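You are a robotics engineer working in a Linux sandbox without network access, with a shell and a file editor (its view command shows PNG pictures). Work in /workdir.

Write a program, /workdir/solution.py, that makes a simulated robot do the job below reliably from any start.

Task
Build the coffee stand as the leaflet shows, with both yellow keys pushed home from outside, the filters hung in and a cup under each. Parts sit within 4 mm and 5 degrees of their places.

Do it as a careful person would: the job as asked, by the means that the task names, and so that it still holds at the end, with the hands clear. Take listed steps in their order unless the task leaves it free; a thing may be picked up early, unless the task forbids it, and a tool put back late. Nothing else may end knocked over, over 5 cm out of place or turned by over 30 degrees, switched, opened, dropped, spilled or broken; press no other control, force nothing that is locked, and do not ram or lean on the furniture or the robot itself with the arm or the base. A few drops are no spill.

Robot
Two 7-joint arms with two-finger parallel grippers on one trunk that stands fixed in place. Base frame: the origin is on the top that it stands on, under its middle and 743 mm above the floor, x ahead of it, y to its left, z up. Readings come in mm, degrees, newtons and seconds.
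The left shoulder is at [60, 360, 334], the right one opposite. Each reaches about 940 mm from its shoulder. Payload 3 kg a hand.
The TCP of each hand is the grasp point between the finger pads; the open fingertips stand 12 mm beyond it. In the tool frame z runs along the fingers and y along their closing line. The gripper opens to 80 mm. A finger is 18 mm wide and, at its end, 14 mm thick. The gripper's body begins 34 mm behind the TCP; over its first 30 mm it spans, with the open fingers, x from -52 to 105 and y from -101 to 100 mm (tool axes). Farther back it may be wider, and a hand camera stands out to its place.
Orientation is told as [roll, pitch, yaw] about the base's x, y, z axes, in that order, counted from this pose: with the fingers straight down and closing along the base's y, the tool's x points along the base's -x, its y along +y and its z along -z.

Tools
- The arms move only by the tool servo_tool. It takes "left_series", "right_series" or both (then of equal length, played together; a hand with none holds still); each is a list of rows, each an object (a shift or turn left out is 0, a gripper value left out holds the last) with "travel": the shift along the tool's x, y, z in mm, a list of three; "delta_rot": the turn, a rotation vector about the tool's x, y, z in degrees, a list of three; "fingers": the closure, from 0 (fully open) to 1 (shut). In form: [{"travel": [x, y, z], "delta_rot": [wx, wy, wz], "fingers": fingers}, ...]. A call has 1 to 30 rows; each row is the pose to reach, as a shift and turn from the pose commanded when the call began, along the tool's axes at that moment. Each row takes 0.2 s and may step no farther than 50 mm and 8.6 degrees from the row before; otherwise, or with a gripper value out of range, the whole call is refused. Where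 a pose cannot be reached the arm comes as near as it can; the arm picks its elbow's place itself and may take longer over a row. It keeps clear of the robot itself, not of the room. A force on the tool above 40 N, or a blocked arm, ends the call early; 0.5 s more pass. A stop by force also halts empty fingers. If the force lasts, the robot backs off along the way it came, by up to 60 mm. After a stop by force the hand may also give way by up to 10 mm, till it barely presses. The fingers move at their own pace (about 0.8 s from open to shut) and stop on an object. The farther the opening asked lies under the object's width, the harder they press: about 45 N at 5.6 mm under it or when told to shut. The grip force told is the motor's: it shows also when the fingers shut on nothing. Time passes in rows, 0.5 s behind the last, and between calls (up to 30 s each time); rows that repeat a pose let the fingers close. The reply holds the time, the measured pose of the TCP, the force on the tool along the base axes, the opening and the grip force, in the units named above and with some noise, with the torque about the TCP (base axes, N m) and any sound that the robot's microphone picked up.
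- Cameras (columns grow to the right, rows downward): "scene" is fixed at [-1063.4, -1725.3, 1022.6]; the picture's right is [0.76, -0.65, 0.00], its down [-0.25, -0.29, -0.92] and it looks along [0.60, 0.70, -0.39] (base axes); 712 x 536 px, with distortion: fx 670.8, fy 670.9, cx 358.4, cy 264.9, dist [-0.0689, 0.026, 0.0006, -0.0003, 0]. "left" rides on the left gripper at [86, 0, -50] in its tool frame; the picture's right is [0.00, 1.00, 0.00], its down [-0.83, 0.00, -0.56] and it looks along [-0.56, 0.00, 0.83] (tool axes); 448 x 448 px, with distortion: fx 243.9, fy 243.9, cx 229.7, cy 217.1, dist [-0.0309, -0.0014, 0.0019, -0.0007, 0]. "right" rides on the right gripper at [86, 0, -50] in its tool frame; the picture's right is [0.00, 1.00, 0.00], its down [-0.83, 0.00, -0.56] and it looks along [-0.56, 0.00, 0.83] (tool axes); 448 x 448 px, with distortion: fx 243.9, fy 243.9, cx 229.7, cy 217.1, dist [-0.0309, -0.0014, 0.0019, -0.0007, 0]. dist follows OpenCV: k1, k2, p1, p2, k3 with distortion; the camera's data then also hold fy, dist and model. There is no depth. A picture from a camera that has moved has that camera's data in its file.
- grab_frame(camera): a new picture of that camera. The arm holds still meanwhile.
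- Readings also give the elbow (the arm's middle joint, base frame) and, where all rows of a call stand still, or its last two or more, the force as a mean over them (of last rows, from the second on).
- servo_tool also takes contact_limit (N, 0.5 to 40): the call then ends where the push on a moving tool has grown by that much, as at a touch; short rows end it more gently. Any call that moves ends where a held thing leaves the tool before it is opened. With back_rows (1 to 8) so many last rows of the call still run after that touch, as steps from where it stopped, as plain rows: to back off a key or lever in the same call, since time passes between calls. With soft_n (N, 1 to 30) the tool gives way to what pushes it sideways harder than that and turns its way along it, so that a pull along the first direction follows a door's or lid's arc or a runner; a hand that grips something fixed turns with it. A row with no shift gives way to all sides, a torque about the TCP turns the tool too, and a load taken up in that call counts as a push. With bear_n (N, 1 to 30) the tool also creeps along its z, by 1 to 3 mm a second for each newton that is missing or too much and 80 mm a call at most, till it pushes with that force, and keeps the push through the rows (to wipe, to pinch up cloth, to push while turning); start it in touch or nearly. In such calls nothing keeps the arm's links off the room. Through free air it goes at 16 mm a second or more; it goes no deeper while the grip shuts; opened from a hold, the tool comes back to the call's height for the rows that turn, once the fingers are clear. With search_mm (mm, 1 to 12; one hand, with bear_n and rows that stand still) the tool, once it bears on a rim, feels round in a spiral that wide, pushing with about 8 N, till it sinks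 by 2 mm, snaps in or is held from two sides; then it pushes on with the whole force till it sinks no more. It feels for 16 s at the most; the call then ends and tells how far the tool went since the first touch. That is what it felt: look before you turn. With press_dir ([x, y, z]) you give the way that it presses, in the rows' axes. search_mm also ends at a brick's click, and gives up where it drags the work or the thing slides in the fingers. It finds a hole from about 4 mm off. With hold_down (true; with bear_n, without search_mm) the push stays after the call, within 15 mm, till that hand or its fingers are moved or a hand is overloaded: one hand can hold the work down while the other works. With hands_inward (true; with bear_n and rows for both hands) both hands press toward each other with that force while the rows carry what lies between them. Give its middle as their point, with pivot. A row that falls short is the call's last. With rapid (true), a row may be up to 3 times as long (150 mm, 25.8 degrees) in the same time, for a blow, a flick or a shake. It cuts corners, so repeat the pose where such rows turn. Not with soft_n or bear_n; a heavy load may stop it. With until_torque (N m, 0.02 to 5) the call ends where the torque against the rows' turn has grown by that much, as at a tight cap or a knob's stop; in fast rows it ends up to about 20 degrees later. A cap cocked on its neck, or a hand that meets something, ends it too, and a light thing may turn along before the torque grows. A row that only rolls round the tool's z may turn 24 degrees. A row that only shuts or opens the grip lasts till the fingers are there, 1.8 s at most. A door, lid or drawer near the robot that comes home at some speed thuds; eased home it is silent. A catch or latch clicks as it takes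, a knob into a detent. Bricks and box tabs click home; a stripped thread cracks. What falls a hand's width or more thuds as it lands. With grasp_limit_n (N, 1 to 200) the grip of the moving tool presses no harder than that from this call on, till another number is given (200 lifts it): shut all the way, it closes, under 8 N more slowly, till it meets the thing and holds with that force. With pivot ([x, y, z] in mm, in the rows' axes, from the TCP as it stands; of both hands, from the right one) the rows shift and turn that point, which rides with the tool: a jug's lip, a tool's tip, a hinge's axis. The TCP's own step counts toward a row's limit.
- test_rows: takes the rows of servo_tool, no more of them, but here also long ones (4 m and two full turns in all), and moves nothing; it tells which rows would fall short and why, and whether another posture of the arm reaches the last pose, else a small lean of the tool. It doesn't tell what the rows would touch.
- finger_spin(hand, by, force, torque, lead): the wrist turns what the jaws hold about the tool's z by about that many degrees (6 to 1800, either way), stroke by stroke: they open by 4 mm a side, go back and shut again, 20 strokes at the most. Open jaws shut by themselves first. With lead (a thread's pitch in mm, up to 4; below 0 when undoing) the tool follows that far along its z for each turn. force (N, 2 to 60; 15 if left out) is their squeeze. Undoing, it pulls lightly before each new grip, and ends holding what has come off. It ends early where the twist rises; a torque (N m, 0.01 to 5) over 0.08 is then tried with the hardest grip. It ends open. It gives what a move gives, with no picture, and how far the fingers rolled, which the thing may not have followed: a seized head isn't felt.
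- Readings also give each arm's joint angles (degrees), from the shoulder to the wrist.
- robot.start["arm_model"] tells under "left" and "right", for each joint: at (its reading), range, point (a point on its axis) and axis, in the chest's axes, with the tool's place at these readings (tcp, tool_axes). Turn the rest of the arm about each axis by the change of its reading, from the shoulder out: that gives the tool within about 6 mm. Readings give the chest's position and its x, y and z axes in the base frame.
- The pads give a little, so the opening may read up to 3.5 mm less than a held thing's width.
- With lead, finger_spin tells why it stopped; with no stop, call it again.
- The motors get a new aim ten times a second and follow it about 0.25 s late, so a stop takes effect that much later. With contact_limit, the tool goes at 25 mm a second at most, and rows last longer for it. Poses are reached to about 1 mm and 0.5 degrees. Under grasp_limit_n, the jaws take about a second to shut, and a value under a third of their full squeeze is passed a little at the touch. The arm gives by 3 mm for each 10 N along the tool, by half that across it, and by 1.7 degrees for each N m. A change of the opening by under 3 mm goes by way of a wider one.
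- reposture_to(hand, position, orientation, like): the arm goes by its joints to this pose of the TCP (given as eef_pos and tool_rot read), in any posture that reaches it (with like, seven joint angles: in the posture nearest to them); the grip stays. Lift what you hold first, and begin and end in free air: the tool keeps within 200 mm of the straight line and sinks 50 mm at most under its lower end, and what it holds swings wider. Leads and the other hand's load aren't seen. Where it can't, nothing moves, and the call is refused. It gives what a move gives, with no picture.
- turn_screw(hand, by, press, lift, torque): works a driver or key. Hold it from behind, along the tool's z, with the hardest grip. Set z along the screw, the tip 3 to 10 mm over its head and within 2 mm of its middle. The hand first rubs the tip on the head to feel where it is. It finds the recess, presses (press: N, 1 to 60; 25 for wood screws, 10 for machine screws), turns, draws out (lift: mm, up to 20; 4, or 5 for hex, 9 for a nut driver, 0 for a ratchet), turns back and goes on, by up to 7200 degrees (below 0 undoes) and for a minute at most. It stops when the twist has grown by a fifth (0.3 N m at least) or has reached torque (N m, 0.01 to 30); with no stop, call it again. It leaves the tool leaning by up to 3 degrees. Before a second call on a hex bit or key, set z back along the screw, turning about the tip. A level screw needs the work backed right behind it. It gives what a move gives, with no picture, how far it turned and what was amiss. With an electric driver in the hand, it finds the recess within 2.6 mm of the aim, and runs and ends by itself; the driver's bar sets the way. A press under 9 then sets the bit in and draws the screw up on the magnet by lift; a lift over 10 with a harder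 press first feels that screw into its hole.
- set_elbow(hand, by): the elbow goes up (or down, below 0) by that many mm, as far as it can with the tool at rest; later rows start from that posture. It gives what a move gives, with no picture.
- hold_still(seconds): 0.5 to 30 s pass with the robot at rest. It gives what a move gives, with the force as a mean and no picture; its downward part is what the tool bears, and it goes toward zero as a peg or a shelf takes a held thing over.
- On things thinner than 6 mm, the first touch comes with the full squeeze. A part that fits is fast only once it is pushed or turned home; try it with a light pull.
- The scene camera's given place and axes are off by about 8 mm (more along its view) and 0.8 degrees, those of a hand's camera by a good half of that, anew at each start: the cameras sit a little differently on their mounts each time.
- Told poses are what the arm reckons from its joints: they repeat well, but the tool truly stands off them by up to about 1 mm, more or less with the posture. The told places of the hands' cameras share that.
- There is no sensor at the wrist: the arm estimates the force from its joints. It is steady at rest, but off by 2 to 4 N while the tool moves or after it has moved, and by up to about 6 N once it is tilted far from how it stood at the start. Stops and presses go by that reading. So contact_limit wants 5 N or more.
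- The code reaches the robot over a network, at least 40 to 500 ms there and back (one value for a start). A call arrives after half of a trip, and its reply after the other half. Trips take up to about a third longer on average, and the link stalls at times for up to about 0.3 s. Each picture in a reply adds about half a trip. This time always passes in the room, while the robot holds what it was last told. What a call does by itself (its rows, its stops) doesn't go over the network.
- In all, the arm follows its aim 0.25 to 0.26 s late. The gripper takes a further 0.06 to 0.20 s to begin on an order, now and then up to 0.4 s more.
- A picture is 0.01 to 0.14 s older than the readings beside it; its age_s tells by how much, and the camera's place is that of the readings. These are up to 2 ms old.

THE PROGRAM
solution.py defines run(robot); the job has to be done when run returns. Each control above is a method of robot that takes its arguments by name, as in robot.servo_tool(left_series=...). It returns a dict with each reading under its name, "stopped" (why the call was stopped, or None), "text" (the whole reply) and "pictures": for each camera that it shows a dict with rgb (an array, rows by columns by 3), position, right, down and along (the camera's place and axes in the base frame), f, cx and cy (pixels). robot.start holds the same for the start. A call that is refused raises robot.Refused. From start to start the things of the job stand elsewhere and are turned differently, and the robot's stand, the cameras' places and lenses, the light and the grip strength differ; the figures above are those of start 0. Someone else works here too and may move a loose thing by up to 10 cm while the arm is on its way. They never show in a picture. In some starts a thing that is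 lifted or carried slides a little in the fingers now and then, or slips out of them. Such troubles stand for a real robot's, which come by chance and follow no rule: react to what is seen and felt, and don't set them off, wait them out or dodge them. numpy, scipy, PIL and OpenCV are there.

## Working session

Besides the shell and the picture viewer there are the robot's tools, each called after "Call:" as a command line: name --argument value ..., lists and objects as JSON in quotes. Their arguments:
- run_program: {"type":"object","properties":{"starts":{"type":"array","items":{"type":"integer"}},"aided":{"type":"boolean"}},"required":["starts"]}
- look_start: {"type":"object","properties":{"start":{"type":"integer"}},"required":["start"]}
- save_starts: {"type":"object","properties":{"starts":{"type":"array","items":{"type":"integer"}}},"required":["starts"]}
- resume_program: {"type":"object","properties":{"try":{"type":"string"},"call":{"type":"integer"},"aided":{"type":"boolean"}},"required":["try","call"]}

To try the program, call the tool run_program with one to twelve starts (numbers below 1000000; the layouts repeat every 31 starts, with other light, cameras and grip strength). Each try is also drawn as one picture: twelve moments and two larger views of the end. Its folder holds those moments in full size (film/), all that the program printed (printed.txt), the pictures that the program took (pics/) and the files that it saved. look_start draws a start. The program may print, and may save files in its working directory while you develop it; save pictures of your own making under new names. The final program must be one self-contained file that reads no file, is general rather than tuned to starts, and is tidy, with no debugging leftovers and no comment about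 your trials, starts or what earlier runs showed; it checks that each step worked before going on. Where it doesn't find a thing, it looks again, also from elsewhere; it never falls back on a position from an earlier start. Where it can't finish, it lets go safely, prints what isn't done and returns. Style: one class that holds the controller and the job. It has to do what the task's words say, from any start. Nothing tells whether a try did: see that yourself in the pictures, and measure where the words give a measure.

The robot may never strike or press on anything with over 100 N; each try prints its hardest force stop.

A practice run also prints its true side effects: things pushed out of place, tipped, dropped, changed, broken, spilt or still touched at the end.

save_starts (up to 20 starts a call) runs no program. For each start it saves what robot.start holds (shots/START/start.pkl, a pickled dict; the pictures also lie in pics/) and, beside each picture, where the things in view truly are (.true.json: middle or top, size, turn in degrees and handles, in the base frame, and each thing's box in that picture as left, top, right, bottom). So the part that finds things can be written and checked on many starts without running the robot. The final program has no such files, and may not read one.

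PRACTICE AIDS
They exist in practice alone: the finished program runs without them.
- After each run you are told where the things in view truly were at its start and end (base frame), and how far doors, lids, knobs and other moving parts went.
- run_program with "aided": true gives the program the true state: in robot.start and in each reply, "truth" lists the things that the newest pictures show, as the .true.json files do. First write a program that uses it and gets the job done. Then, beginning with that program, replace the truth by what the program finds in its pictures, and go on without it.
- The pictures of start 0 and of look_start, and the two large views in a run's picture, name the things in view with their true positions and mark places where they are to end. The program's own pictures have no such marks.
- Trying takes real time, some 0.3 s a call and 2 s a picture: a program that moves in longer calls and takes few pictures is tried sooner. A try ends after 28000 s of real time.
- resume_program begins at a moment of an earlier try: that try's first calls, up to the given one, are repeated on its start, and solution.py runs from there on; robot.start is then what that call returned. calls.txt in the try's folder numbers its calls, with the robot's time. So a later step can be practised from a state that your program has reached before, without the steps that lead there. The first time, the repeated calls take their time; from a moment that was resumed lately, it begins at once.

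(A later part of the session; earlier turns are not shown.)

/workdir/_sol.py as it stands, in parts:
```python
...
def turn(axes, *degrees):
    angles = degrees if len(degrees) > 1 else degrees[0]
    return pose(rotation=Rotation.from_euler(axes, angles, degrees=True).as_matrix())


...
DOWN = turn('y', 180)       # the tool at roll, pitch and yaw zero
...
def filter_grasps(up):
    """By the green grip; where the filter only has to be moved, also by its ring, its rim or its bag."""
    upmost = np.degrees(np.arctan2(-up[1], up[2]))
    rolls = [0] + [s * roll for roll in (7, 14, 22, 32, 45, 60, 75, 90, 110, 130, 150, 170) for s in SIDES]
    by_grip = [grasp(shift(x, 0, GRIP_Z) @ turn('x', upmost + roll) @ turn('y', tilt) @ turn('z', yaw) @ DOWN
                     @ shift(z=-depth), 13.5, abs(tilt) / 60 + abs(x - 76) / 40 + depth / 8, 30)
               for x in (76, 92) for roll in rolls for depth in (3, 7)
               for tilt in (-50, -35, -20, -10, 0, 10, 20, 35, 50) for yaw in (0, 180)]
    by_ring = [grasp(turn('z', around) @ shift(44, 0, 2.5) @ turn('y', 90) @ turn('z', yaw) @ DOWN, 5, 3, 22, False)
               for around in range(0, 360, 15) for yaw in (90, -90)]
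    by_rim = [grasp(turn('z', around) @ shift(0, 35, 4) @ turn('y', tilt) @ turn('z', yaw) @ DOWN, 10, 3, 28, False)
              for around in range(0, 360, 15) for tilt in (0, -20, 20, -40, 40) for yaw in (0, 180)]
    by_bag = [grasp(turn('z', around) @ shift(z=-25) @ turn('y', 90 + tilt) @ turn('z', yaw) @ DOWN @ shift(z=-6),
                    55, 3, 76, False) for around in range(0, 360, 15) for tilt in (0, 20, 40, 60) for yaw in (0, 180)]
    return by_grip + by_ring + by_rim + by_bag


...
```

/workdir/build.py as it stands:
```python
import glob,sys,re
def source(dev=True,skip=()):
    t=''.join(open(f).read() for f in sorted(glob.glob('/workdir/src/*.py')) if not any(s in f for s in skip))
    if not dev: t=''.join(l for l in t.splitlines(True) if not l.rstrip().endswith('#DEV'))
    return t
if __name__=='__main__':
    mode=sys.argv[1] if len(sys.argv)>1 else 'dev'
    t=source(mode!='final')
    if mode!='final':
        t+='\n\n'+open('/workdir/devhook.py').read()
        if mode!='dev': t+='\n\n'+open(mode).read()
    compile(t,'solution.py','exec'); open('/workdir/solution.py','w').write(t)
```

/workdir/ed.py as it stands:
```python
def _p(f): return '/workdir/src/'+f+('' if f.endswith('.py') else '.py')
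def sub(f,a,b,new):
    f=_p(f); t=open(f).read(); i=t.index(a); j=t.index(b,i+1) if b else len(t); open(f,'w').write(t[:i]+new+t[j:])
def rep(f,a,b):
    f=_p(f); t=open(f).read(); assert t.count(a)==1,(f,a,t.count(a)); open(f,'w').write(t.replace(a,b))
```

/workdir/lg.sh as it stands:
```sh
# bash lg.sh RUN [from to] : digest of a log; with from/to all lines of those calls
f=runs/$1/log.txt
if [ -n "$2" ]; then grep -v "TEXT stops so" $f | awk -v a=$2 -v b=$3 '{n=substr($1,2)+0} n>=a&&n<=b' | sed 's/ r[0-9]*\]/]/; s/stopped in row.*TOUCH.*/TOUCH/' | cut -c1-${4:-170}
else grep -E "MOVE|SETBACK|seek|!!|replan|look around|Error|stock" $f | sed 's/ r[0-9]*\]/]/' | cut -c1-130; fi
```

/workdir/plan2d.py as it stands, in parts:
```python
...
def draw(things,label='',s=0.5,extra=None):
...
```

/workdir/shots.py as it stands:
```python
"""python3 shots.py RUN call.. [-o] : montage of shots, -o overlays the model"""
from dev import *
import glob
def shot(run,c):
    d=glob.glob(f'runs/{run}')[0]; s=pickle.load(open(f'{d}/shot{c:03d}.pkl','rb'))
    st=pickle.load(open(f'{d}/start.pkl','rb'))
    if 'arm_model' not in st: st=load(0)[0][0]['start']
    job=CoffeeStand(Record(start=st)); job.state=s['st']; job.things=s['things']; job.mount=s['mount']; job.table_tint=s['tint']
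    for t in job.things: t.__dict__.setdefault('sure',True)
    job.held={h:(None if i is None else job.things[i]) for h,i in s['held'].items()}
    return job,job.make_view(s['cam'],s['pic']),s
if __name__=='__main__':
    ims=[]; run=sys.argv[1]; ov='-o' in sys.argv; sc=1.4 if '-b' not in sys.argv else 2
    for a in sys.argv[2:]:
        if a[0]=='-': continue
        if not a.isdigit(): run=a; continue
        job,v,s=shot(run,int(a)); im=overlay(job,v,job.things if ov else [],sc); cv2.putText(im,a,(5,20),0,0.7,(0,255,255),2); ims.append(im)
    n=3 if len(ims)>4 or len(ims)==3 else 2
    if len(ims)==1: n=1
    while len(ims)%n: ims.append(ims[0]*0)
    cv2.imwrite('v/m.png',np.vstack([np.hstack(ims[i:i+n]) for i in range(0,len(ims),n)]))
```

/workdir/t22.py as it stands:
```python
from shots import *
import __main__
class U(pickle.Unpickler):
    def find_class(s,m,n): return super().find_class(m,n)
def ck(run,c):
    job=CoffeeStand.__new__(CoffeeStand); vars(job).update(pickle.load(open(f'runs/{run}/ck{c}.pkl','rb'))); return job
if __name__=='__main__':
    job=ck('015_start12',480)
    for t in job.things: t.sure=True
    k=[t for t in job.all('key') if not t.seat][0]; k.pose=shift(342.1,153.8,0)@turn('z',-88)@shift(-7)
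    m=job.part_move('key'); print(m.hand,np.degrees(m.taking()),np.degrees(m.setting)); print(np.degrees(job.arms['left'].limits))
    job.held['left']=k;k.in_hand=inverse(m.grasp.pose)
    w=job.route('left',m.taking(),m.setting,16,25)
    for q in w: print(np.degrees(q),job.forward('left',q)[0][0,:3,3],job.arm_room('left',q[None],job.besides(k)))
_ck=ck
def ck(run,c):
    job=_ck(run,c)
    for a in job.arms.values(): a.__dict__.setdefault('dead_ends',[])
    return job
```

```bash
cd /workdir; for s in 33 40 51; do echo "== $s"; bash lg.sh 017_start$s | awk '{k=$0; sub(/^\[[^]]*\]/,"",k); if(k!=p) print; p=k}' | grep -v stock | awk '/SETBACK no way/{n++; if(n>2) next} /seek/{if(n>2) next} {print}' | cut -c1-110; done
```

```text
== 33
[33 40s] MOVE board right to None False [532.1 185.2   0. ] cost 4.9 w 38
[53 84s] MOVE key right to None False [ 398.6 -770.6    0. ] cost 5.4 w 16
[67 106s] !! in-hand search 0.56 [5.  0.3]
[74 116s] MOVE key right to None False [503.7 -10.1   0. ] cost 6.9 w 20
[98 153s] MOVE base left to None False [309.4   1.1   0. ] cost 0.2 w 43
[112 179s] SETBACK the fingers did not find what they were to hold
[125 199s] seek base True [ 306.3 -140.9   15. ] [-0. -0.  1.] 0.87 False
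[125 199s] MOVE cup right to None False [ 626.9 -747.7    0. ] cost 5.0 w 55.5
[143 228s] MOVE base left to None False [330.3 -32.9  -0. ] cost 0.6 w 43
[168 273s] seek base True [331.8 -32.2  15. ] [-0.  0.  1.] 0.76 False
[168 273s] MOVE rack right to None False [303.  354.5   0. ] cost 7.2 w 38
[189 306s] MOVE upright right to None False [ 430.5 -401.     7. ] cost 8.6 w 50
[192 314s] !! stopped right [ 24.7  23.1  32.1 108.7  -9.8  37.4 -43.7] [ 74.7  23.1   4.8 126.9 -45.4  28.  -
[194 316s] !! stopped right [ 20.1   2.5  35.1 129.7   7.5  34.2 -54.5] [ 74.7  23.1   4.8 126.9 -45.4  28.  -
[196 317s] !! stopped right [ 24.    1.5  38.2 120.8   4.2  43.2 -44.4] [ 74.7  23.1   4.8 126.9 -45.4  28.  -
[198 319s] !! stopped right [ 30.9  -7.3  -2.4 101.3 -18.2  19.1 -47.6] [ 74.7  23.1   4.8 126.9 -45.4  28.  -
[198 319s] SETBACK no free way for the right arm
[198 319s] MOVE upright right to None False [220.2 188.4   7. ] cost 8.6 w 50
[217 350s] MOVE upright right to -1 True [ 332.3 -157.2   10. ] cost 2.2 w 50
[242 386s] MOVE upright left to None False [ 70.6 -58.6   7. ] cost 9.8 w 50
[258 419s] !! stopped left [ 37.5  -2.4  26.2 157.3 -74.5   8.1 -69.2] [   6.7   14.3   40.2  159.5 -104.5  -1
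[269 432s] MOVE upright right to 1 True [331.3  92.8  10. ] cost 2.7 w 50
[295 474s] MOVE cup right to 1 True [331.6  19.8  27. ] cost 0.6 w 55.5
[321 515s] MOVE cup right to -1 True [332.  -84.2  27. ] cost 1.5 w 55.5
[345 549s] MOVE board left to -1 True [331.8 -32.2 200. ] cost 0.3 w 38
[360 572s] !! in-hand search 0.69 [1.2 0.3]
[363 575s] !! in-hand search 0.69 [0.4 0.2]
[370 586s] MOVE key right to 1 True [331.3  99.8 214. ] cost 0.3 w 16
[397 626s] MOVE key right to None False [578.8 109.7   0. ] cost 5.7 w 20
[418 656s] MOVE key left to -1 True [ 332.3 -164.2  214. ] cost 0.2 w 16
[455 707s] seek key True [ 332.3 -157.2  225. ] [-0.  0.  1.] 0.86 True
[455 707s] MOVE key right pinch cost 0.2 w 34
[464 724s] MOVE key left pinch cost 0.2 w 34
[476 751s] MOVE filter right to -1 False [332.  -84.2 214. ] cost 5.6 w 13.5
[503 796s] MOVE filter left to -1 True [332.  -84.2 214. ] cost 0.6 w 13.5
[523 830s] !! in-hand search 0.39 [0. 0.]
[526 834s] !! in-hand search 0.41 [0. 0.]
[532 843s] MOVE filter right to None False [ 598.4 -615.4   37.5] cost 10.3 w 13.5
[549 871s] !! in-hand search 0.4 [0. 0.]
[566 893s] seek filter True [ 614.  -655.2   16.3] [-0.3  0.9  0.3] 0.7 False
[566 893s] MOVE filter right to 1 False [331.6  19.8 214. ] cost 5.5 w 13.5
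[592 933s] MOVE filter right to 1 True [331.6  19.8 214. ] cost 0.6 w 13.5
[599 943s] replan
[599 943s] MOVE filter right to 1 True [331.6  19.8 214. ] cost 0.8 w 13.5
[608 955s] SETBACK the hand met something on its way in
[622 978s] seek filter True [364.6  19.9 178.6] [-0. -0.  1.] 0.66 True
[622 978s] MOVE filter left to 1 True [331.6  19.8 214. ] cost 0.7 w 13.5
[641 1007s] !! in-hand search 0.45 [0. 0.]
[644 1011s] !! in-hand search 0.43 [0. 0.]
[650 1021s] SETBACK no way to put the rack back
== 40
[33 39s] MOVE cup right to None False [ 626.3 -448.5    0. ] cost 4.2 w 55.5
[52 79s] MOVE key left to None False [567.  280.3   0. ] cost 4.5 w 16
[72 109s] MOVE base left to None False [346.2 -71.9  -0. ] cost 0.2 w 43
[93 141s] seek base True [346.6 -72.1  15. ] [ 0. -0.  1.] 0.87 False
[93 141s] MOVE filter right to None False [ 324.5 -654.9   37.5] cost 12.2 w 13.5
[126 188s] seek filter True [ 350.4 -687.5   17.5] [-0.3 -0.9  0.3] 0.76 False
[126 188s] MOVE upright right to None False [ 426.8 -421.1    7. ] cost 9.5 w 32
[146 219s] MOVE upright left to 1 True [346.5  52.9  10. ] cost 1.4 w 50
[160 244s] SETBACK the upright slipped out of the fingers
[174 266s] seek base True [346.3 -72.2  15. ] [ 0. -0.  1.] 0.89 False
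[185 287s] seek upright True [328.8 249.4   7. ] [-0. -0.  1.] 0.78 False
[185 287s] MOVE upright right to 1 True [346.   52.8  10. ] cost 2.7 w 50
[201 318s] SETBACK the upright slipped out of the fingers
[213 335s] seek base True [346.9 -72.4  15. ] [ 0. -0.  1.] 0.86 False
[220 343s] seek upright True [302.2 228.8  16.4] [-0.  -0.2  1. ] 0.79 False
[220 343s] MOVE upright left to 1 True [346.8  52.6  10. ] cost 4.1 w 50
[230 361s] SETBACK the upright slipped out of the fingers
[243 382s] seek upright True [298.2 232.7   7. ] [-0. -0.  1.] 0.81 False
[243 382s] MOVE upright right to -1 True [ 347.  -197.4   10. ] cost 2.2 w 50
[270 422s] SETBACK no way to put a upright in its place
[288 454s] seek upright True [298.4 233.    7. ] [ 0. -0.  1.] 0.8 False
[288 454s] SETBACK no way to put a upright in its place
[296 467s] seek upright True [298.3 233.2   7. ] [ 0. -0.  1.] 0.75 False
== 51
[33 42s] MOVE board left to None False [470.7 285.3   0. ] cost 4.2 w 38
[45 79s] SETBACK the board slipped out of the fingers
[56 94s] seek board True [476.5 274.9   7.3] [ 0. -0.  1.] 0.92 False
[56 94s] MOVE cup right to None False [ 619.2 -545.2    0. ] cost 4.4 w 55.5
[68 114s] SETBACK holding the cup has slid in the fingers
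[72 123s] SETBACK the cup slipped out of the fingers
[84 139s] seek cup True [ 666.5 -520.    22.8] [-0.5 -0.8  0. ] 0.79 False
[84 139s] MOVE filter right to None False [ 511.3 -687.5   37.5] cost 11.1 w 5
[107 179s] MOVE key left to None False [545.5 102.1   0. ] cost 6.2 w 20
[128 214s] MOVE base left to None False [338.6 -39.   -0. ] cost 0.2 w 43
[151 253s] seek base True [339.5 -39.4  15. ] [0. 0. 1.] 0.9 False
[151 253s] MOVE upright right to 1 True [339.3  85.6  10. ] cost 1.6 w 50
[177 301s] MOVE filter right to None False [214.2 320.7  66.8] cost 7.9 w 13.5
[205 352s] MOVE filter right to None False [ 480.2 -725.5   66.8] cost 7.9 w 13.5
[227 386s] MOVE rack right to None False [ 414.2 -570.9    0. ] cost 7.9 w 38
[245 412s] MOVE upright right to -1 True [ 339.7 -164.4   10. ] cost 1.9 w 50
[270 447s] MOVE cup right to 1 True [339.4  12.6  27. ] cost 2.3 w 55.5
[301 501s] MOVE cup right to None False [ 625.8 -512.7   28.5] cost 20.8 w 55.5
[315 528s] SETBACK the cup slipped out of the fingers
[327 545s] seek cup True [ 668.3 -527.8   22.7] [-0.5 -0.8 -0. ] 0.69 False
[327 545s] MOVE cup right to None False [ 641.2 -571.1   28.5] cost 21.7 w 55.5
[339 564s] !! in-hand search 0.72 [4.6 3.2]
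[346 574s] MOVE cup right to None False [ 633.8 -532.8   28.5] cost 21.6 w 55.5
[362 596s] MOVE cup right to None False [ 637.4 -579.5   28.5] cost 21.6 w 55.5
[379 623s] MOVE cup right to None False [ 628.1 -631.5    7.7] cost 9.0 w 55.5
[403 663s] MOVE cup right to -1 True [339.6 -91.4  27. ] cost 2.9 w 55.5
[427 698s] MOVE board right to -1 True [339.5 -39.4 200. ] cost 0.5 w 38
[453 736s] MOVE key left to -1 True [ 339.7 -171.4  214. ] cost 0.7 w 16
[479 772s] SETBACK no way to put a key in its place
[489 785s] seek key True [ 160.8 -430.7   11. ] [-0. -0.  1.] 0.87 False
[489 785s] SETBACK no way to put a key in its place
[496 794s] seek key True [ 160.8 -430.6   11. ] [-0. -0.  1.] 0.86 False
```

```bash
cd /workdir && cat > lg2.sh <<'EOF'
bash lg.sh $1 | awk '{k=$0; sub(/^\[[^]]*\]/,"",k); if(k!=p) print; p=k}' | grep -v "stock\|in-hand search\|seek base True" | awk '/SETBACK no way/{n++; if(n>2) next} /seek/{if(n>2) next} {print}' | sed 's/ [0-9]*s\]/]/; s/None False/rest/; s/  */ /g' | cut -c1-${2:-100}
EOF
for s in 44 35 56; do echo "== $s"; bash lg2.sh 017_start$s | head -${N:-48}; done
```

```text
== 44
[33] MOVE cup left to rest [576.8 339. 0. ] cost 5.2 w 55.5
[55] MOVE filter right to rest [ 301.4 -629. 66.8] cost 12.6 w 10
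[71] SETBACK the fingers did not find what they were to hold
[85] seek filter True [ 245.9 -365.1 65.1] [0. 0. 1.] 0.73 False
[85] MOVE key right to rest [ 579.2 -458.7 0. ] cost 4.8 w 20
[103] MOVE filter right to rest [ 258.6 -711.6 37.5] cost 13.2 w 10
[119] SETBACK the fingers did not find what they were to hold
[134] seek filter True [ 245.4 -363.5 65.2] [0. 0.1 1. ] 0.68 False
[134] MOVE filter left to rest [480.4 408.2 53.5] cost 14.6 w 10
[147] SETBACK the fingers did not find what they were to hold
[159] seek filter True [ 188.9 -317.5 19.2] [-0.3 0.9 0.3] 0.76 False
[159] MOVE filter left to rest [409.1 376.4 37.5] cost 14.2 w 10
[174] SETBACK the fingers did not find what they were to hold
[188] seek filter True [ 191.2 -318.5 18.3] [-0.3 0.9 0.3] 0.71 False
[188] MOVE filter left to rest [428.9 420.9 37.5] cost 15.8 w 10
[203] SETBACK the fingers did not find what they were to hold
[217] seek filter True [ 191.5 -319. 18.4] [-0.3 0.9 0.3] 0.73 False
[217] MOVE filter left to rest [460.2 373.7 37.5] cost 17.6 w 10
[231] SETBACK the fingers did not find what they were to hold
[245] seek filter True [ 191.4 -316.5 18.5] [-0.3 0.9 0.3] 0.71 False
[245] MOVE filter left to rest [401.9 441.1 37.5] cost 19.0 w 10
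[260] SETBACK the fingers did not find what they were to hold
[274] seek filter True [ 191.3 -318.7 18.3] [-0.3 0.9 0.3] 0.72 False
[274] MOVE filter left to rest [430.3 434.7 53.5] cost 21.3 w 10
[288] SETBACK the fingers did not find what they were to hold
[302] seek filter True [ 192.7 -318.9 18.4] [-0.3 0.9 0.3] 0.73 False
[302] MOVE filter left to rest [463.9 448.7 66.8] cost 21.6 w 10
[317] SETBACK the fingers did not find what they were to hold
[331] seek filter True [ 193.6 -316.5 18.4] [-0.3 0.9 0.3] 0.73 False
[331] MOVE filter left to rest [370.1 401.4 66.8] cost 24.5 w 10
[339] replan
[339] MOVE filter left to rest [422. 375.6 37.5] cost 20.6 w 10
[346] replan
[346] MOVE filter left to rest [395.6 454.8 37.5] cost 21.9 w 10
[358] SETBACK the fingers did not find what they were to hold
[372] seek filter True [ 195.6 -317.2 18.2] [-0.3 0.9 0.3] 0.71 False
[372] MOVE filter left to rest [361.8 406.3 66.8] cost 23.6 w 10
[386] SETBACK the fingers did not find what they were to hold
[400] seek filter True [ 196.6 -318.1 18.4] [-0.3 0.9 0.3] 0.71 False
[400] MOVE filter left to rest [417.6 355.6 37.5] cost 20.1 w 10
[416] SETBACK the fingers did not find what they were to hold
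[430] seek filter True [ 192.8 -318.5 18.4] [-0.3 0.9 0.3] 0.71 False
[430] MOVE filter left to rest [378.5 451.7 37.5] cost 27.0 w 10
[444] SETBACK the fingers did not find what they were to hold
[458] seek filter True [ 194.6 -319.8 18.4] [-0.3 0.9 0.3] 0.74 False
[458] MOVE filter left to rest [426.8 401.2 37.5] cost 26.8 w 10
[472] SETBACK the fingers did not find what they were to hold
[486] seek filter True [ 193.6 -321.3 18.4] [-0.3 0.9 0.3] 0.72 False
== 35
[33] MOVE board right to rest [386.9 334.5 0. ] cost 4.8 w 38
[53] MOVE cup left to rest [571.9 137.1 0. ] cost 4.3 w 55.5
[75] MOVE key left to rest [574.1 228.1 0. ] cost 5.9 w 20
[97] MOVE cup right to rest [ 258.4 -785. 0. ] cost 7.9 w 55.5
[118] MOVE key right to rest [ 592.8 -545.4 0. ] cost 5.0 w 16
[143] MOVE base left to rest [312.4 -10.2 0. ] cost 0.2 w 43
[160] SETBACK the base slipped out of the fingers
[172] MOVE base left to rest [323.4 -12. -0. ] cost 0.7 w 43
[189] SETBACK the base slipped out of the fingers
[206] MOVE base left to rest [324. -14.9 -0. ] cost 1.6 w 43
[233] MOVE filter right to rest [ 54.8 -693.2 53.5] cost 15.9 w 13.5
[266] seek filter True [ 100.4 -697.5 17.4] [-0.3 0.9 0.3] 0.73 False
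[266] MOVE rack right to rest [ 237.4 -616.2 0. ] cost 13.3 w 38
[283] MOVE upright right to rest [140.6 18.6 7. ] cost 7.7 w 50
[305] MOVE upright right to rest [ 227.3 -421.8 7. ] cost 8.8 w 50
[315] SETBACK holding the upright has slid in the fingers
[320] SETBACK a thing could not be set down where it should be
[332] seek upright True [ 322.1 -333.2 7. ] [0. 0. 1.] 0.87 False
[332] MOVE upright right to 1 True [323.6 110.1 10. ] cost 2.9 w 50
[335] !! stopped right [ 23.5 4.9 14.5 135.9 -8.3 55.6 -54.7] [ 66.2 22.5 13.8 124. -8.8 46.4 1.3]
[338] !! stopped right [ 40.8 14.3 13.4 125.5 -9.8 54.6 -31.1] [ 66.2 22.5 13.8 124. -8.8 46.4 1.3]
[340] !! stopped right [ 46.3 4.6 18.2 142.9 -8.3 44.1 -14.1] [ 66.2 22.5 13.8 124. -8.8 46.4 1.3]
[342] !! stopped right [ 60.2 22. 12.1 131.6 -11.7 39.3 -3.3] [ 66.2 22.5 13.8 124. -8.8 46.4 1.3]
[342] SETBACK no free way for the right arm
[342] MOVE upright right to 1 True [323.6 110.1 10. ] cost 9.4 w 50
[363] MOVE upright left to -1 True [ 324.8 -139.9 10. ] cost 2.6 w 50
[391] MOVE cup left to -1 True [324.5 -66.9 27. ] cost 0.4 w 55.5
[414] MOVE cup right to 1 True [323.9 37.1 27. ] cost 3.9 w 55.5
[441] MOVE board left to -1 True [324.2 -14.9 200. ] cost 1.4 w 38
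[467] MOVE key left to -1 True [ 324.9 -146.9 214. ] cost 0.2 w 16
[491] MOVE key right to 1 True [323.5 117.1 214. ] cost 1.4 w 16
[520] MOVE key left pinch cost 0.2 w 34
[532] MOVE key left pinch cost 0.7 w 34
[540] MOVE filter right to -1 False [324.5 -66.9 214. ] cost 4.7 w 13.5
[567] MOVE filter left to -1 True [324.5 -66.9 214. ] cost 0.6 w 13.5
[595] MOVE filter right to 1 False [323.9 37.1 214. ] cost 5.3 w 13.5
[621] MOVE filter left to 1 True [323.9 37.1 214. ] cost 0.7 w 13.5
[624] !! stopped right [ 21.2 18. 0. 86.6 -16. 106.8 31.3] [-55. -28. 0. 128. 0. 80. -20.]
[626] !! stopped right [ 14.2 -15.2 9.3 96.7 -19.6 109.1 16.8] [-55. -28. 0. 128. 0. 80. -20.]
[654] MOVE rack right to None True [ 256.3 -576. -0. ] cost 1.4 w 38
== 56
[34] MOVE key left to rest [621.9 339.2 0. ] cost 6.1 w 20
[56] MOVE base left to rest [330.8 -36.5 -0. ] cost 0.2 w 43
[79] MOVE filter right to rest [ 434.9 -617.6 37.5] cost 10.0 w 13.5
[108] seek filter True [ 463.8 -647.6 17.6] [-0.3 -0.9 0.3] 0.74 False
[108] MOVE rack left to rest [ 466. -411.5 0. ] cost 10.0 w 38
[130] MOVE upright left to -1 True [ 329.9 -161.1 10. ] cost 4.0 w 50
[156] MOVE upright right to 1 True [330.4 88.9 10. ] cost 2.5 w 50
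[170] SETBACK the upright slipped out of the fingers
[183] seek upright True [244.1 318.5 7.2] [-0. -0. 1.] 0.88 False
[183] MOVE upright right to 1 True [330.4 88.9 10. ] cost 4.9 w 50
[197] SETBACK the upright slipped out of the fingers
[208] seek upright True [251. 311.3 7. ] [-0. -0. 1.] 0.88 False
[208] MOVE upright right to 1 True [330.4 88.9 10. ] cost 7.7 w 50
[222] SETBACK the upright slipped out of the fingers
[233] seek upright True [268.5 314.6 7.2] [0. 0. 1.] 0.88 False
[233] MOVE upright left to 1 True [330.4 88.9 10. ] cost 3.5 w 50
[257] MOVE cup right to 1 True [330.2 15.9 27. ] cost 0.8 w 55.5
[282] MOVE cup left to -1 True [330. -88.1 27. ] cost 1.5 w 55.5
[297] SETBACK holding the cup has slid in the fingers
[318] seek cup True [474.1 401.5 28.9] [-0. -0. 1.] 0.75 False
[318] MOVE cup left to -1 True [330. -88.1 27. ] cost 0.6 w 55.5
[356] seek cup True [319.6 -88. 55.9] [-0. -0. 1.] 0.7 True
[356] MOVE board left to -1 True [330.1 -36.1 200. ] cost 2.0 w 38
[370] !! stopped left [ -0.6 -24.1 6.5 120.4 -151.5 -26.5 -92.3] [ 37.4 -0.7 11.6 122.7 18.6 75.1 41
[372] !! stopped left [ -30.8 -23.5 40. 108.3 -147.1 -26.3 -83.4] [ 37.4 -0.7 11.6 122.7 18.6 75.1 4
[375] !! stopped left [ -27.5 -19.5 34.4 102.5 -134.2 -23.8 -65.8] [ 37.4 -0.7 11.6 122.7 18.6 75.1 
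[375] SETBACK holding no free way for the left arm
[376] !! stopped left [ -27.5 -19.5 34.4 102.5 -134.2 -23.8 -65.8] [ 37.4 -0.7 11.6 122.7 18.6 75.1 
[380] !! stopped left [ 2.9 -19.3 4.6 118.9 -115.3 -13.9 -95.3] [ 37.4 -0.7 11.6 122.7 18.6 75.1 41.
[380] SETBACK holding no free way for the left arm
[381] !! stopped left [ 2.9 -19.3 4.6 118.9 -115.3 -13.9 -95.3] [ 37.4 -0.7 11.6 122.7 18.6 75.1 41.
[398] MOVE key left to -1 True [ 329.8 -168.1 214. ] cost 0.7 w 16
[426] MOVE key right to 1 True [330.4 95.9 214. ] cost 1.0 w 16
[442] SETBACK holding the key has slid in the fingers
[447] SETBACK a thing could not be set down where it should be
[463] seek key True [331. 205.7 11. ] [ 0. -0. 1.] 0.82 False
[463] MOVE key left to rest [437.8 270.9 0. ] cost 5.7 w 16
[480] !! stopped left [ 0.8 4.2 -13.5 145.9 -153.2 -26.1 -125.9] [ 5.6 6.6 4.3 148.3 13.7 38.1 25. ]
[482] !! stopped left [ -15.3 -6.6 0.2 119.5 -142. -15.9 -98.1] [ 5.6 6.6 4.3 148.3 13.7 38.1 25. ]
[484] SETBACK holding no free way for the left arm
[485] !! stopped left [ -15.3 -6.6 0.2 119.5 -142. -15.9 -98.1] [ 8.8 4.2 2.6 153.3 -31.8 29.2 -50.2
[489] !! stopped left [ -15.1 -3.5 -6.9 108.2 -115.7 -17.1 -89.6] [ 8.8 4.2 2.6 153.3 -31.8 29.2 -50
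[489] SETBACK holding no free way for the left arm
[494] SETBACK a thing could not be set down where it should be
[511] seek key True [628.6 277. 11. ] [-0. 0. 1.] 0.76 False
[511] MOVE key left to rest [439.3 257.8 0. ] cost 7.5 w 20
[533] MOVE key right to 1 True [330.4 95.9 214. ] cost 1.3 w 16
[559] MOVE key right pinch cost 1.2 w 34
```

```bash
cd /workdir && bash lg.sh 017_start56 160 171 230 | grep -v CHECK; bash lg.sh 017_start56 188 198 230| grep -v CHECK;  bash lg.sh 017_start56 213 223 230| grep -v CHECK; echo; bash lg.sh 017_start40 151 161 230| grep -v CHECK;  bash lg.sh 017_start40 192 202 230| grep -v CHECK; bash lg.sh 017_start40 222 231 230| grep -v CHECK
```

```text
[160 282s]   repos r dq=6 [ 627.7 -257.8  462.7] F [-0.2 -2.  -0.9] op 73.8 
[161 284s]   repos r dq=2 [314.5 304.9 411.5] F [-1.1  1.2 -0.7] op 73.8 
[162 286s]   repos r dq=2 [316.2 305.3  92. ] F [-1.7  0.2  0.5] op 73.8 
[163 286s]   look r
[163 286s] confirm upright 0.89 364 [2.  0.1]
[164 287s]   servo r  [288.6 314.5  49.5] F [-0.5  0.1 -0.2] op 73.8 
[165 290s]   servo r contac=7 [267.9 321.6  16.3] F [-0.7 -0.2  0. ] op 73.8 
[166 291s]   servo r  [267.9 321.1  16.4] F [-1.3  0.4 -0.2] op 49.7 
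[167 293s]   servo r contac=25 [267.4 321.   26.3] F [-1.5 -0.2 -1.6] op 49.7 
[170 298s]   servo r  [268.2 320.6 106.2] F [-0.6  0.8 -1.2] op 49.9 
[170 298s] SETBACK the upright slipped out of the fingers
[171 300s]   servo r  [268.2 320.5 106.2] F [-0.4  0.9 -0.8] op 80.0 
[188 330s]   repos r dq=1 [314.6 288.1 231.7] F [-0.9  0.1 -1.1] op 73.8 
[189 332s]   repos r dq=0 [314.4 287.3  91.6] F [-1.4  1.2  0.2] op 73.8 
[190 332s]   look r
[190 332s] confirm upright 0.86 362 [0.7 0. ]
[191 333s]   servo r  [288.5 299.1  49.6] F [-0.9  0.6 -0.4] op 73.8 
[192 336s]   servo r contac=7 [267.8 307.7  17.5] F [-1.6  1.2  0.4] op 73.8 
[193 337s]   servo r  [267.9 307.7  17.6] F [-0.6  2.2  0. ] op 49.7 
[194 339s]   servo r contac=25 [267.9 307.2  27.5] F [-0.4  1.8 -2.6] op 49.7 
[197 344s]   servo r  [269.5 307.6 103.1] F [-1.2  1.6 -0.4] op 49.8 
[197 344s] SETBACK the upright slipped out of the fingers
[198 345s]   servo r  [269.5 307.6 103.1] F [-0.5  1.7 -0.4] op 79.8 
[213 375s]   repos r dq=1 [319.8 277.3 161.3] F [-0.8  2.  -0.4] op 73.8 
[214 376s]   repos r dq=1 [320.2 277.5  92.6] F [-2.  -0.2 -0.2] op 73.8 
[215 376s]   look r
[215 376s] confirm upright 0.87 360 [0.7 0.1]
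[216 378s]   servo r  [295.3 289.5  49.1] F [-0.9  1.4  1.2] op 73.8 
[217 381s]   servo r contac=7 [273.7 300.4  16. ] F [-1.8  0.9 -0.1] op 73.8 
[218 382s]   servo r  [273.8 300.4  16.4] F [-1.9  0.3  0. ] op 49.7 
[219 384s]   servo r contac=25 [273.8 300.5  26.5] F [-2.   0.9 -2.4] op 49.7 
[222 388s]   servo r  [272.5 300.5 103.3] F [-0.8  1.  -0.6] op 49.1 
[222 388s] SETBACK the upright slipped out of the fingers
[223 390s]   servo r  [272.5 300.5 103.3] F [-0.3  0.8 -0.8] op 80.0 

[151 230s]   repos l dq=2 [349.5 291.7  90.9] F [-0.8  0.3  0.1] op 73.8 
[152 230s]   look l
[152 230s] confirm upright 0.84 370 [1.4 0. ]
[153 232s]   servo l  [322.2 287.7  50.7] F [-0.4  0.7  0.5] op 73.8 
[154 234s]   servo l contac=7 [301.4 282.6  16.4] F [0.6 0.2 0.4] op 73.8 
[155 236s]   servo l  [301.2 282.5  16.5] F [ 1.1  0.4 -0.3] op 49.6 
[156 237s]   servo l contac=25 [301.5 282.2  26.5] F [ 0.7  0.6 -0.3] op 49.6 
[157 239s]   servo l  [301.  282.7 106.8] F [ 1.4  0.7 -1. ] op 49.6 
[160 244s]   servo l  [320.7 234.4 118.6] F [-0.9  0.3 -0.3] op 49.8 
[160 244s] SETBACK the upright slipped out of the fingers
[161 245s]   servo l  [320.7 234.4 118.6] F [-0.4  0.3  0. ] op 79.8 
[192 302s]   servo r  [327.2 249.6  50.2] F [-0.1 -1.7 -1.2] op 73.6 
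[193 304s]   servo r contac=7 [306.  254.9  16.7] F [-0.1 -1.  -0.2] op 73.6 
[194 306s]   servo r  [306.2 254.7  16.6] F [ 0.  -1.2 -0.2] op 49.6 
[195 307s]   servo r contac=25 [305.9 254.7  26.6] F [-0.1 -2.5 -1.5] op 49.6 
[196 309s]   servo r  [305.5 254.5 106.3] F [-1.6 -1.1 -1.7] op 49.6 
[197 311s]   repos r dq=1 [299.1 231.8 141.1] F [ 1.  -1.7 -1.7] op 49.6 
[198 313s]   repos r dq=2 [312.9 193.  164.7] F [ 1.  -1.8  1.2] op 49.6 
[201 318s]   servo r  [333.8 129.5 175.2] F [1.5 0.8 1.1] op 49.6 
[201 318s] SETBACK the upright slipped out of the fingers
[202 319s]   servo r  [333.8 129.5 175.1] F [1.8 0.5 1.2] op 79.6 
[222 349s]   repos l dq=4 [329.8 246.9  98.3] F [ 0.3 -0.6  0.5] op 73.8 
[223 349s]   look l
[223 349s] confirm upright 0.81 370 [0.1 0.1]
[224 350s]   servo l  [301.4 236.2  59.5] F [1.  0.1 0.2] op 73.8 
[225 353s]   servo l contac=7 [278.3 227.2  26.2] F [2.  0.9 1.4] op 73.8 
[226 354s]   servo l  [278.3 227.3  26. ] F [2.3 1.  1.3] op 49.6 
[227 356s]   servo l contac=25 [278.5 227.2  36.5] F [ 0.8  0.1 -0.9] op 49.6 
[230 361s]   servo l  [277.9 227.7 115.5] F [-0.6 -0.6  0.9] op 49.6 
[230 361s] SETBACK the upright slipped out of the fingers
[231 362s]   servo l  [277.9 227.7 115.4] F [-0.7 -0.3  1.2] op 79.6 
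```

```bash
cd /workdir && bash lg.sh 017_start44 64 71 200 | grep -v CHECK; bash lg.sh 017_start44 112 118 200 | grep servo; bash lg.sh 017_start44 168 173 200 | grep servo;  bash lg.sh 017_start44 197 202 200 | grep servo; python3 shots.py 017_start44 63 168 -o 2>&1 | tail -1; ls runs/017_start44/shot* | head -30 | tr '\n' ' ' | sed 's/runs.017_start44.//g'
```

```text
[64 129s]   look r
[65 131s]   servo r  [ 312.5 -288.2  171.4] F [-0.1  0.8  1.9] op 28.6 
[65 131s] confirm filter 0.77 561 [1.  0.6]
[66 132s]   servo r  [ 281.  -297.2  132.9] F [ 0.3 -0.7  2.5] op 28.6 
[67 135s]   servo r contac=7 [ 255.2 -302.6  103. ] F [-1.2 -2.3  0.2] op 28.6 
[68 136s]   servo r  [ 255.2 -302.6  103. ] F [-1.5 -2.3  0.3] op 13.4 
[69 138s]   servo r  [ 255.2 -302.6  103. ] F [-1.7 -2.2  0.3] op 28.6 
[70 139s]   servo r  [ 270.7 -298.8  122.4] F [-0.8 -0.9  1.4] op 28.6 
[71 140s]   servo r  [ 311.7 -288.2  171.2] F [ 0.2 -0.6  1.3] op 28.6 
[71 140s] SETBACK the fingers did not find what they were to hold
[113 216s]   servo r  [ 326.5 -315.7  175.1] F [-0.5 -0.3  0.2] op 28.0 
[114 218s]   servo r  [ 294.9 -306.9  134.3] F [-0.4 -0.3  0. ] op 28.0 
[115 220s]   servo r contac=7 [ 271.3 -301.3  102.7] F [-2.  -1.  -0.9] op 28.0 
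[116 221s]   servo r  [ 271.4 -301.4  103. ] F [-2.  -1.3  0.5] op 13.2 
[117 222s]   servo r  [ 271.5 -301.5  103.1] F [-2.2 -2.1 -0.4] op 28.1 
[118 224s]   servo r  [ 286.7 -305.1  122.6] F [-0.9 -0.6  0.2] op 28.1 
[168 321s]   servo l  [ 246.3 -236.8  121.5] F [ 0.9 -0.5  0.2] op 27.7 
[169 322s]   servo l  [ 252.5 -261.4   77.4] F [0.4 1.1 0.5] op 27.7 
[170 325s]   servo l contac=7 [ 255.5 -282.3   43.3] F [0.6 0.7 0.3] op 27.7 
[171 326s]   servo l  [ 255.4 -282.    43.6] F [0.4 1.  0.9] op 12.9 
[172 327s]   servo l  [ 255.2 -281.8   43.3] F [-0.1  1.2  0.5] op 27.9 
[173 329s]   servo l  [ 254.5 -268.3   64.8] F [0.3 0.5 0. ] op 27.9 
[197 378s]   servo l  [ 249.7 -234.6  119.1] F [1.4 0.2 0.8] op 28.1 
[198 380s]   servo l  [ 253.7 -262.4   76.5] F [1.5 1.5 0. ] op 28.1 
[199 382s]   servo l contac=7 [ 256.6 -284.    44.3] F [0.  1.5 1.1] op 28.1 
[200 383s]   servo l  [ 255.9 -284.    44.8] F [-1.2  0.4  0.8] op 12.9 
[201 384s]   servo l  [ 257.  -284.4   44.7] F [-0.4  1.4  0.4] op 27.9 
[202 386s]   servo l  [ 255.1 -270.4   65.7] F [0.7 0.4 0.8] op 27.9 
FileNotFoundError: [Errno 2] No such file or directory: 'runs/017_start44/shot063.pkl'
shot003.pkl shot006.pkl shot009.pkl shot011.pkl shot016.pkl shot018.pkl shot021.pkl shot023.pkl shot026.pkl shot029.pkl shot031.pkl shot033.pkl shot037.pkl shot048.pkl shot055.pkl shot062.pkl shot064.pkl shot078.pkl shot083.pkl shot085.pkl shot089.pkl shot096.pkl shot103.pkl shot110.pkl shot112.pkl shot126.pkl shot129.pkl shot134.pkl shot138.pkl shot140.pkl 
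```

```bash
cd /workdir && cat dev.py | head -80; cat dry.py; cat pr.sh
```

```text
import build,pickle,time,sys
open('/workdir/_sol.py','w').write(build.source())
import _sol
from _sol import *
from data import load
from mont import mont
np.set_printoptions(precision=2,suppress=True,linewidth=200)
KIND={'cloth filter':'filter','coffee stand base':'base','enamel cup':'cup','filter board':'board','filter drying rack':'rack','leaflet':'leaflet','painted upright':'upright','tenon key':'key'}
def mk(n,extra=()):
    S,T=load(n); job=CoffeeStand(Record(start=S[0]['start'])); V=[]
    for s in list(S)+list(extra):
        job.state=s['st']; V.append(job.make_view(s['cam'],s['pic']))
    return job,V,T
def true_thing(t):
    k=KIND[t['name']]; P=pose([*t['centre'][:2],0])@turn('z',t['yaw'])
    if k=='rack': P=P@turn('z',90)
    if k=='key': P=P@turn('z',180)@shift(-7)
    if k=='cup': P=P@shift(-11.5)
    if k=='upright': P=P@shift(-114,0,7)
    if k=='leaflet': P=P@turn('z',90)@shift(-78)
    return part(k,P)
def overlay(job,view,things,scale=2,crop=None,gain=None,flip=True):
    im=view.rgb[...,::-1].astype(float); im=np.clip(im*(gain or 110/np.median(im)),0,255).astype(np.uint8)
    x0=y0=0
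    if crop is not None:
        c=job.project(view,np.array([crop[0]],float))[0]; r=crop[1]; x0,y0=int(c[0]-r),int(c[1]-r)
        im=cv2.warpAffine(im,np.float32([[1,0,-x0],[0,1,-y0]]),(2*r,2*r))
    im=cv2.resize(im,None,fx=scale,fy=scale,interpolation=cv2.INTER_CUBIC)
    for t in things:
        if t.kind not in LOOKS: continue
        p,d=job.visible_edges(t,view,[o for o in job.things if o is not t])
        if len(p):
            for u in (job.project(view,carry(t.pose,p))-[x0,y0]+.5)*scale-.5:
                cv2.circle(im,(int(u[0]*16),int(u[1]*16)),14,(255,0,255) if t.kind!='upright' else (255,255,0),-1,cv2.LINE_AA,4)
    return np.ascontiguousarray(im[::-1,::-1]) if flip else im
def calib(job,V,T):
    for h in HANDS: job.find_pads(h,[v for v in V if v.hand==h][:6])
    th=[true_thing(t) for t in T]; job.things+=[t for t in th if t.kind not in('filter','upright')]
    bb=[t for t in th if t.kind in('base','board')]
    job.fit(bb,V,reaches=(6,5,4,3,2,2,2),calibrate=True); return th,bb
def dm(job,h):
    D=inverse(MOUNT)@job.mount[h]; return np.r_[D[:3,3],np.degrees(Rotation.from_matrix(D[:3,:3]).as_rotvec())]
def true_c(t):
    return np.array(t['centre'])
def my_c(job,t):
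    c={'filter':(32,0,-35),'leaflet':(96,0,133),'cup':(11.5,0,29)}.get(t.kind)
    return job.middle(t) if c is None else carry(t.pose,c)
def compare(job,T,full=False):
    out=[]
    for t in T:
        k=KIND[t['name']]; c=[x for x in job.things if x.kind==k]
        if not c: out.append(k+':MISSING'); continue
        b=min(c,key=lambda x:np.linalg.norm(my_c(job,x)-t['centre'])); e=np.linalg.norm(my_c(job,b)-t['centre'])
        dy=heading(b.pose)-t['yaw']+{'key':180,'rack':90,'leaflet':-90}.get(k,0); m=180 if k in('base','board','rack') else 360
        dy=(dy+m/2)%m-m/2
        if k=='upright': dy=0 if abs(heading(b.pose))<70 else 180
        if k=='filter': dy=np.degrees(np.arccos(b.pose[2,2]))-t['tilt']
        bad=e>5 or abs(dy)>5
        if bad or full: out.append('%s%s %.1f/%.0f/%.2f'%('!!' if bad else '',k[:2],e,dy,b.match))
    return ' '.join(out)
def world(n):
    job,V,T=mk(n); th,job.mount,job.table_tint=pickle.load(open(f'sv/w{n}.pkl','rb'))
    job.things=[t for t in th if t.kind!='filter']+pickle.load(open('sv/filters.pkl','rb'))[n]
    job.things=[part(t.kind,t.pose) for t in job.things]+[part('beyond',np.eye(4))]
    for u in job.all('upright'):
        if abs(heading(u.pose))>90: u.pose=u.pose@shift(228)@turn('z',180)
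        t=min([t for t in T if KIND[t['name']]=='upright'],key=lambda t:np.linalg.norm(job.middle(u)-t['centre'])); u.pose=moved(u.pose,t['centre']-job.middle(u))
    return job,V,T
def desc(p):
    if p is None: return 'NONE'
    a=p.thing.pose@p.grasp.pose; b=p.goal.pose@p.grasp.pose
    return '%s%.1f x%d t%d/%d'%(p.hand[0],p.cost,p.grasp.pose[0,3],np.degrees(np.arccos(min(1,-a[2,2]))),np.degrees(np.arccos(min(1,-b[2,2]))))
from dev import *
import plan2d,warnings
warnings.simplefilter('ignore')
class Dry(CoffeeStand):
    def setq(s,h,q):
        T=s.forward(h,q)[0][0]; s.state=dict(s.state); s.state[h+'_joint angles']=np.degrees(q); s.state[h+'_eef_pos']=T[:3,3]
        s.state[h+'_tool_rot']=Rotation.from_matrix((T@DOWN)[:3,:3]).as_euler('xyz',degrees=True)
    def dump(s,tag,*x):
        pickle.dump(({k:v for k,v in vars(s).items() if k!='robot'},x),open(f'v/st_{s.no}_{tag}.pkl','wb'))
    def travel(s,h,q):
        if np.abs(s.joints(h)-q).max()<0.03: return
        w=s.route(h,s.joints(h),q,s.opening(h),25) or s.o.append("~") or s.route(h,s.joints(h),q,s.opening(h),10)
        if w is None: s.o.append('!!NOROUTE%d'%s.n); s.dump('route%d'%s.n,h,q)
        s.setq(h,q)
    def set_fingers(s,h,o,**k): s.state=dict(s.state); s.state[h+'_opening']=o
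    def sl(s,h,T): s.setq(h,s.solve(h,T[None],s.joints(h)[None],pull=0,rounds=15)[0][0])
    def perform(s,m):
        h=m.hand; t=m.thing
        if m.goal is None:
            s.go(h,m.taking(),m.grasp.opening); t.checked=True; s.o.append('p'+h[0]); return
        s.go(h,m.taking(),m.grasp.opening); T=t.pose@m.grasp.pose; s.sl(h,moved(T,m.way[-1])); s.held[h]=t; t.in_hand=inverse(m.grasp.pose); s.set_fingers(h,m.grasp.width)
        if t.kind=='base': s.site=None
        else: s.go(h,m.setting)
        s.held[h]=None; s.set_fingers(h,m.grasp.opening)
        if t.kind=='rack' and s.rack_home is None: s.rack_home=t.pose
        a=T; b=m.goal.pose@m.grasp.pose
        s.o.append('%s%s%s%.0f/%.0f'%(t.kind[0].upper() if m.goal.final else t.kind[:2], '^' if m.goal.place is not None and not m.goal.final else ':',h[0],np.degrees(np.arccos(min(1,-a[2,2]))),np.degrees(np.arccos(min(1,-b[2,2])))))
        t.pose=m.goal.after; t.seat=m.goal if m.goal.place is not None else None; t.shifts+=t.seat is None
        s.sl(h,b@shift(z=-HOVER)); s.n+=1
def restore(f):
    d,x=pickle.load(open(f,'rb')); job=Dry.__new__(Dry); vars(job).update(d); return job,x
def dry(n):
    job,V,T=mk(n); job.__class__=Dry; job.o=[]; job.n=0; job.no=n; t0=time.time()
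    job.things,job.mount,job.table_tint,job.top=pickle.load(open(f'sv/full{n}.pkl','rb')); job.things=[part(t.kind,t.pose) for t in job.things]
    for h in HANDS: job.setq(h,PARKED)
    ims=[plan2d.draw(job.things,str(n),.45)]; fails=0
    while job.n<30:
        try:
            if not job.advance(): break
        except Setback as e:
            job.o.append('!!'+str(e).replace('no way to put a ','').replace(' in its place','')[:12]); job.dump('stuck'); fails+=1
            if fails>1: break
    if not all(k.checked for k in job.all('key')): job.o.append('!!pinch')
    r=job.all('rack')[0]
    if job.rack_home is not None and gap(r.pose,job.rack_home)[0]>40: job.o.append('!!RACK')
    ims.append(plan2d.draw(job.things,str(n),.45))
    cv2.imwrite(f'v/dry{n}.png',np.hstack(ims))
    print(n,'%ds'%(time.time()-t0),job.n,job.stand()[:2,3].round(),*job.o,flush=True)
if __name__=='__main__':
    for a in sys.argv[1:]: dry(int(a))
# bash pr.sh script n1 n2 ... : two processes
export OMP_NUM_THREADS=1 OPENBLAS_NUM_THREADS=1; s=$1; shift; a=(); b=(); i=0; for x in "$@"; do if (( i++ % 2 )); then b+=($x); else a+=($x); fi; done
(python3 $s ${a[@]} > v/o1.txt 2>&1 & sleep 2; python3 $s ${b[@]} > v/o2.txt 2>&1; wait); cat v/o1.txt v/o2.txt | sort -n -s
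```

```bash
cd /workdir && cat > pk.py <<'EOF'
"""pk.py RUN CALL .. : plan view of checkpoints"""
from t22 import *
import plan2d
def last(run): return max(int(f.split('ck')[-1][:-4]) for f in glob.glob(f'runs/{run}/ck*.pkl'))
if __name__=='__main__':
    a=sys.argv[1:]; ims=[plan2d.draw(ck(r,int(c) or last(r)).things,r+' '+c,.55) for r,c in zip(a[::2],a[1::2])]
    cv2.imwrite('v/m.png',np.hstack(ims))
EOF
python3 - <<'EOF'
from ed import *
rep('15_grasps',"@ turn('z', yaw) @ DOWN, 10, 3, 28, False)","@ turn('z', yaw) @ DOWN, 13.5, 3, 28, False)")
EOF
python3 pk.py 017_start40 0 017_start51 0 017_start33 0; cat plan2d.py | head -30
```

```text
from dev import *
COL=dict(base=(60,60,160),board=(80,110,200),upright=(200,120,0),key=(0,200,255),cup=(255,0,255),filter=(0,150,0),rack=(0,100,140),leaflet=(120,120,120),trunk=(190,190,190))
def draw(things,label='',s=0.5,extra=None):
    W,H=int(1400*s),int(850*s); im=np.full((H,W,3),255,np.uint8)
    f=lambda p:np.c_[(560-p[:,1])*s,(800-p[:,0])*s].round().astype(int)
    for k in ('trunk','leaflet','base','board','upright','rack','cup','key','filter'):
        for t in things:
            if t.kind!=k: continue
            if k=='trunk':
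                p=carry(t.pose,surface(SHAPES[k],30)); p=p[p[:,2]<130]
            elif k=='filter': p=carry(t.pose,surface(SHAPES[k],5))
            else: p=carry(t.pose,SHAPES[k].points[::2])
            u=f(p); ok=(u[:,0]>=0)&(u[:,0]<W)&(u[:,1]>=0)&(u[:,1]<H)
            im[u[ok,1],u[ok,0]]=COL[k]
            if k=='filter':
                u=f(carry(t.pose,[(60,0,8),(106,0,8)])); cv2.line(im,tuple(u[0].tolist()),tuple(u[1].tolist()),(0,90,0),4)
                cv2.putText(im,'%d'%carry(t.pose,(83,0,8))[2],tuple(u[1].tolist()),0,0.4,(0,0,255),1)
    if extra is not None:
        u=f(extra); ok=(u[:,0]>=0)&(u[:,0]<W)&(u[:,1]>=0)&(u[:,1]<H); im[u[ok,1],u[ok,0]]=(0,0,0)
    cv2.putText(im,label,(5,20),0,0.7,(0,0,0),2); cv2.rectangle(im,(0,0),(W-1,H-1),(0,0,0))
    return im
if __name__=='__main__':
    ims=[draw(world(int(n))[0].things,n,0.45) for n in sys.argv[1:]]
    while len(ims)%3: ims.append(ims[0]*0+255)
    cv2.imwrite('v/m.png',np.vstack([np.hstack(ims[i:i+3]) for i in range(0,len(ims),3)]))
```

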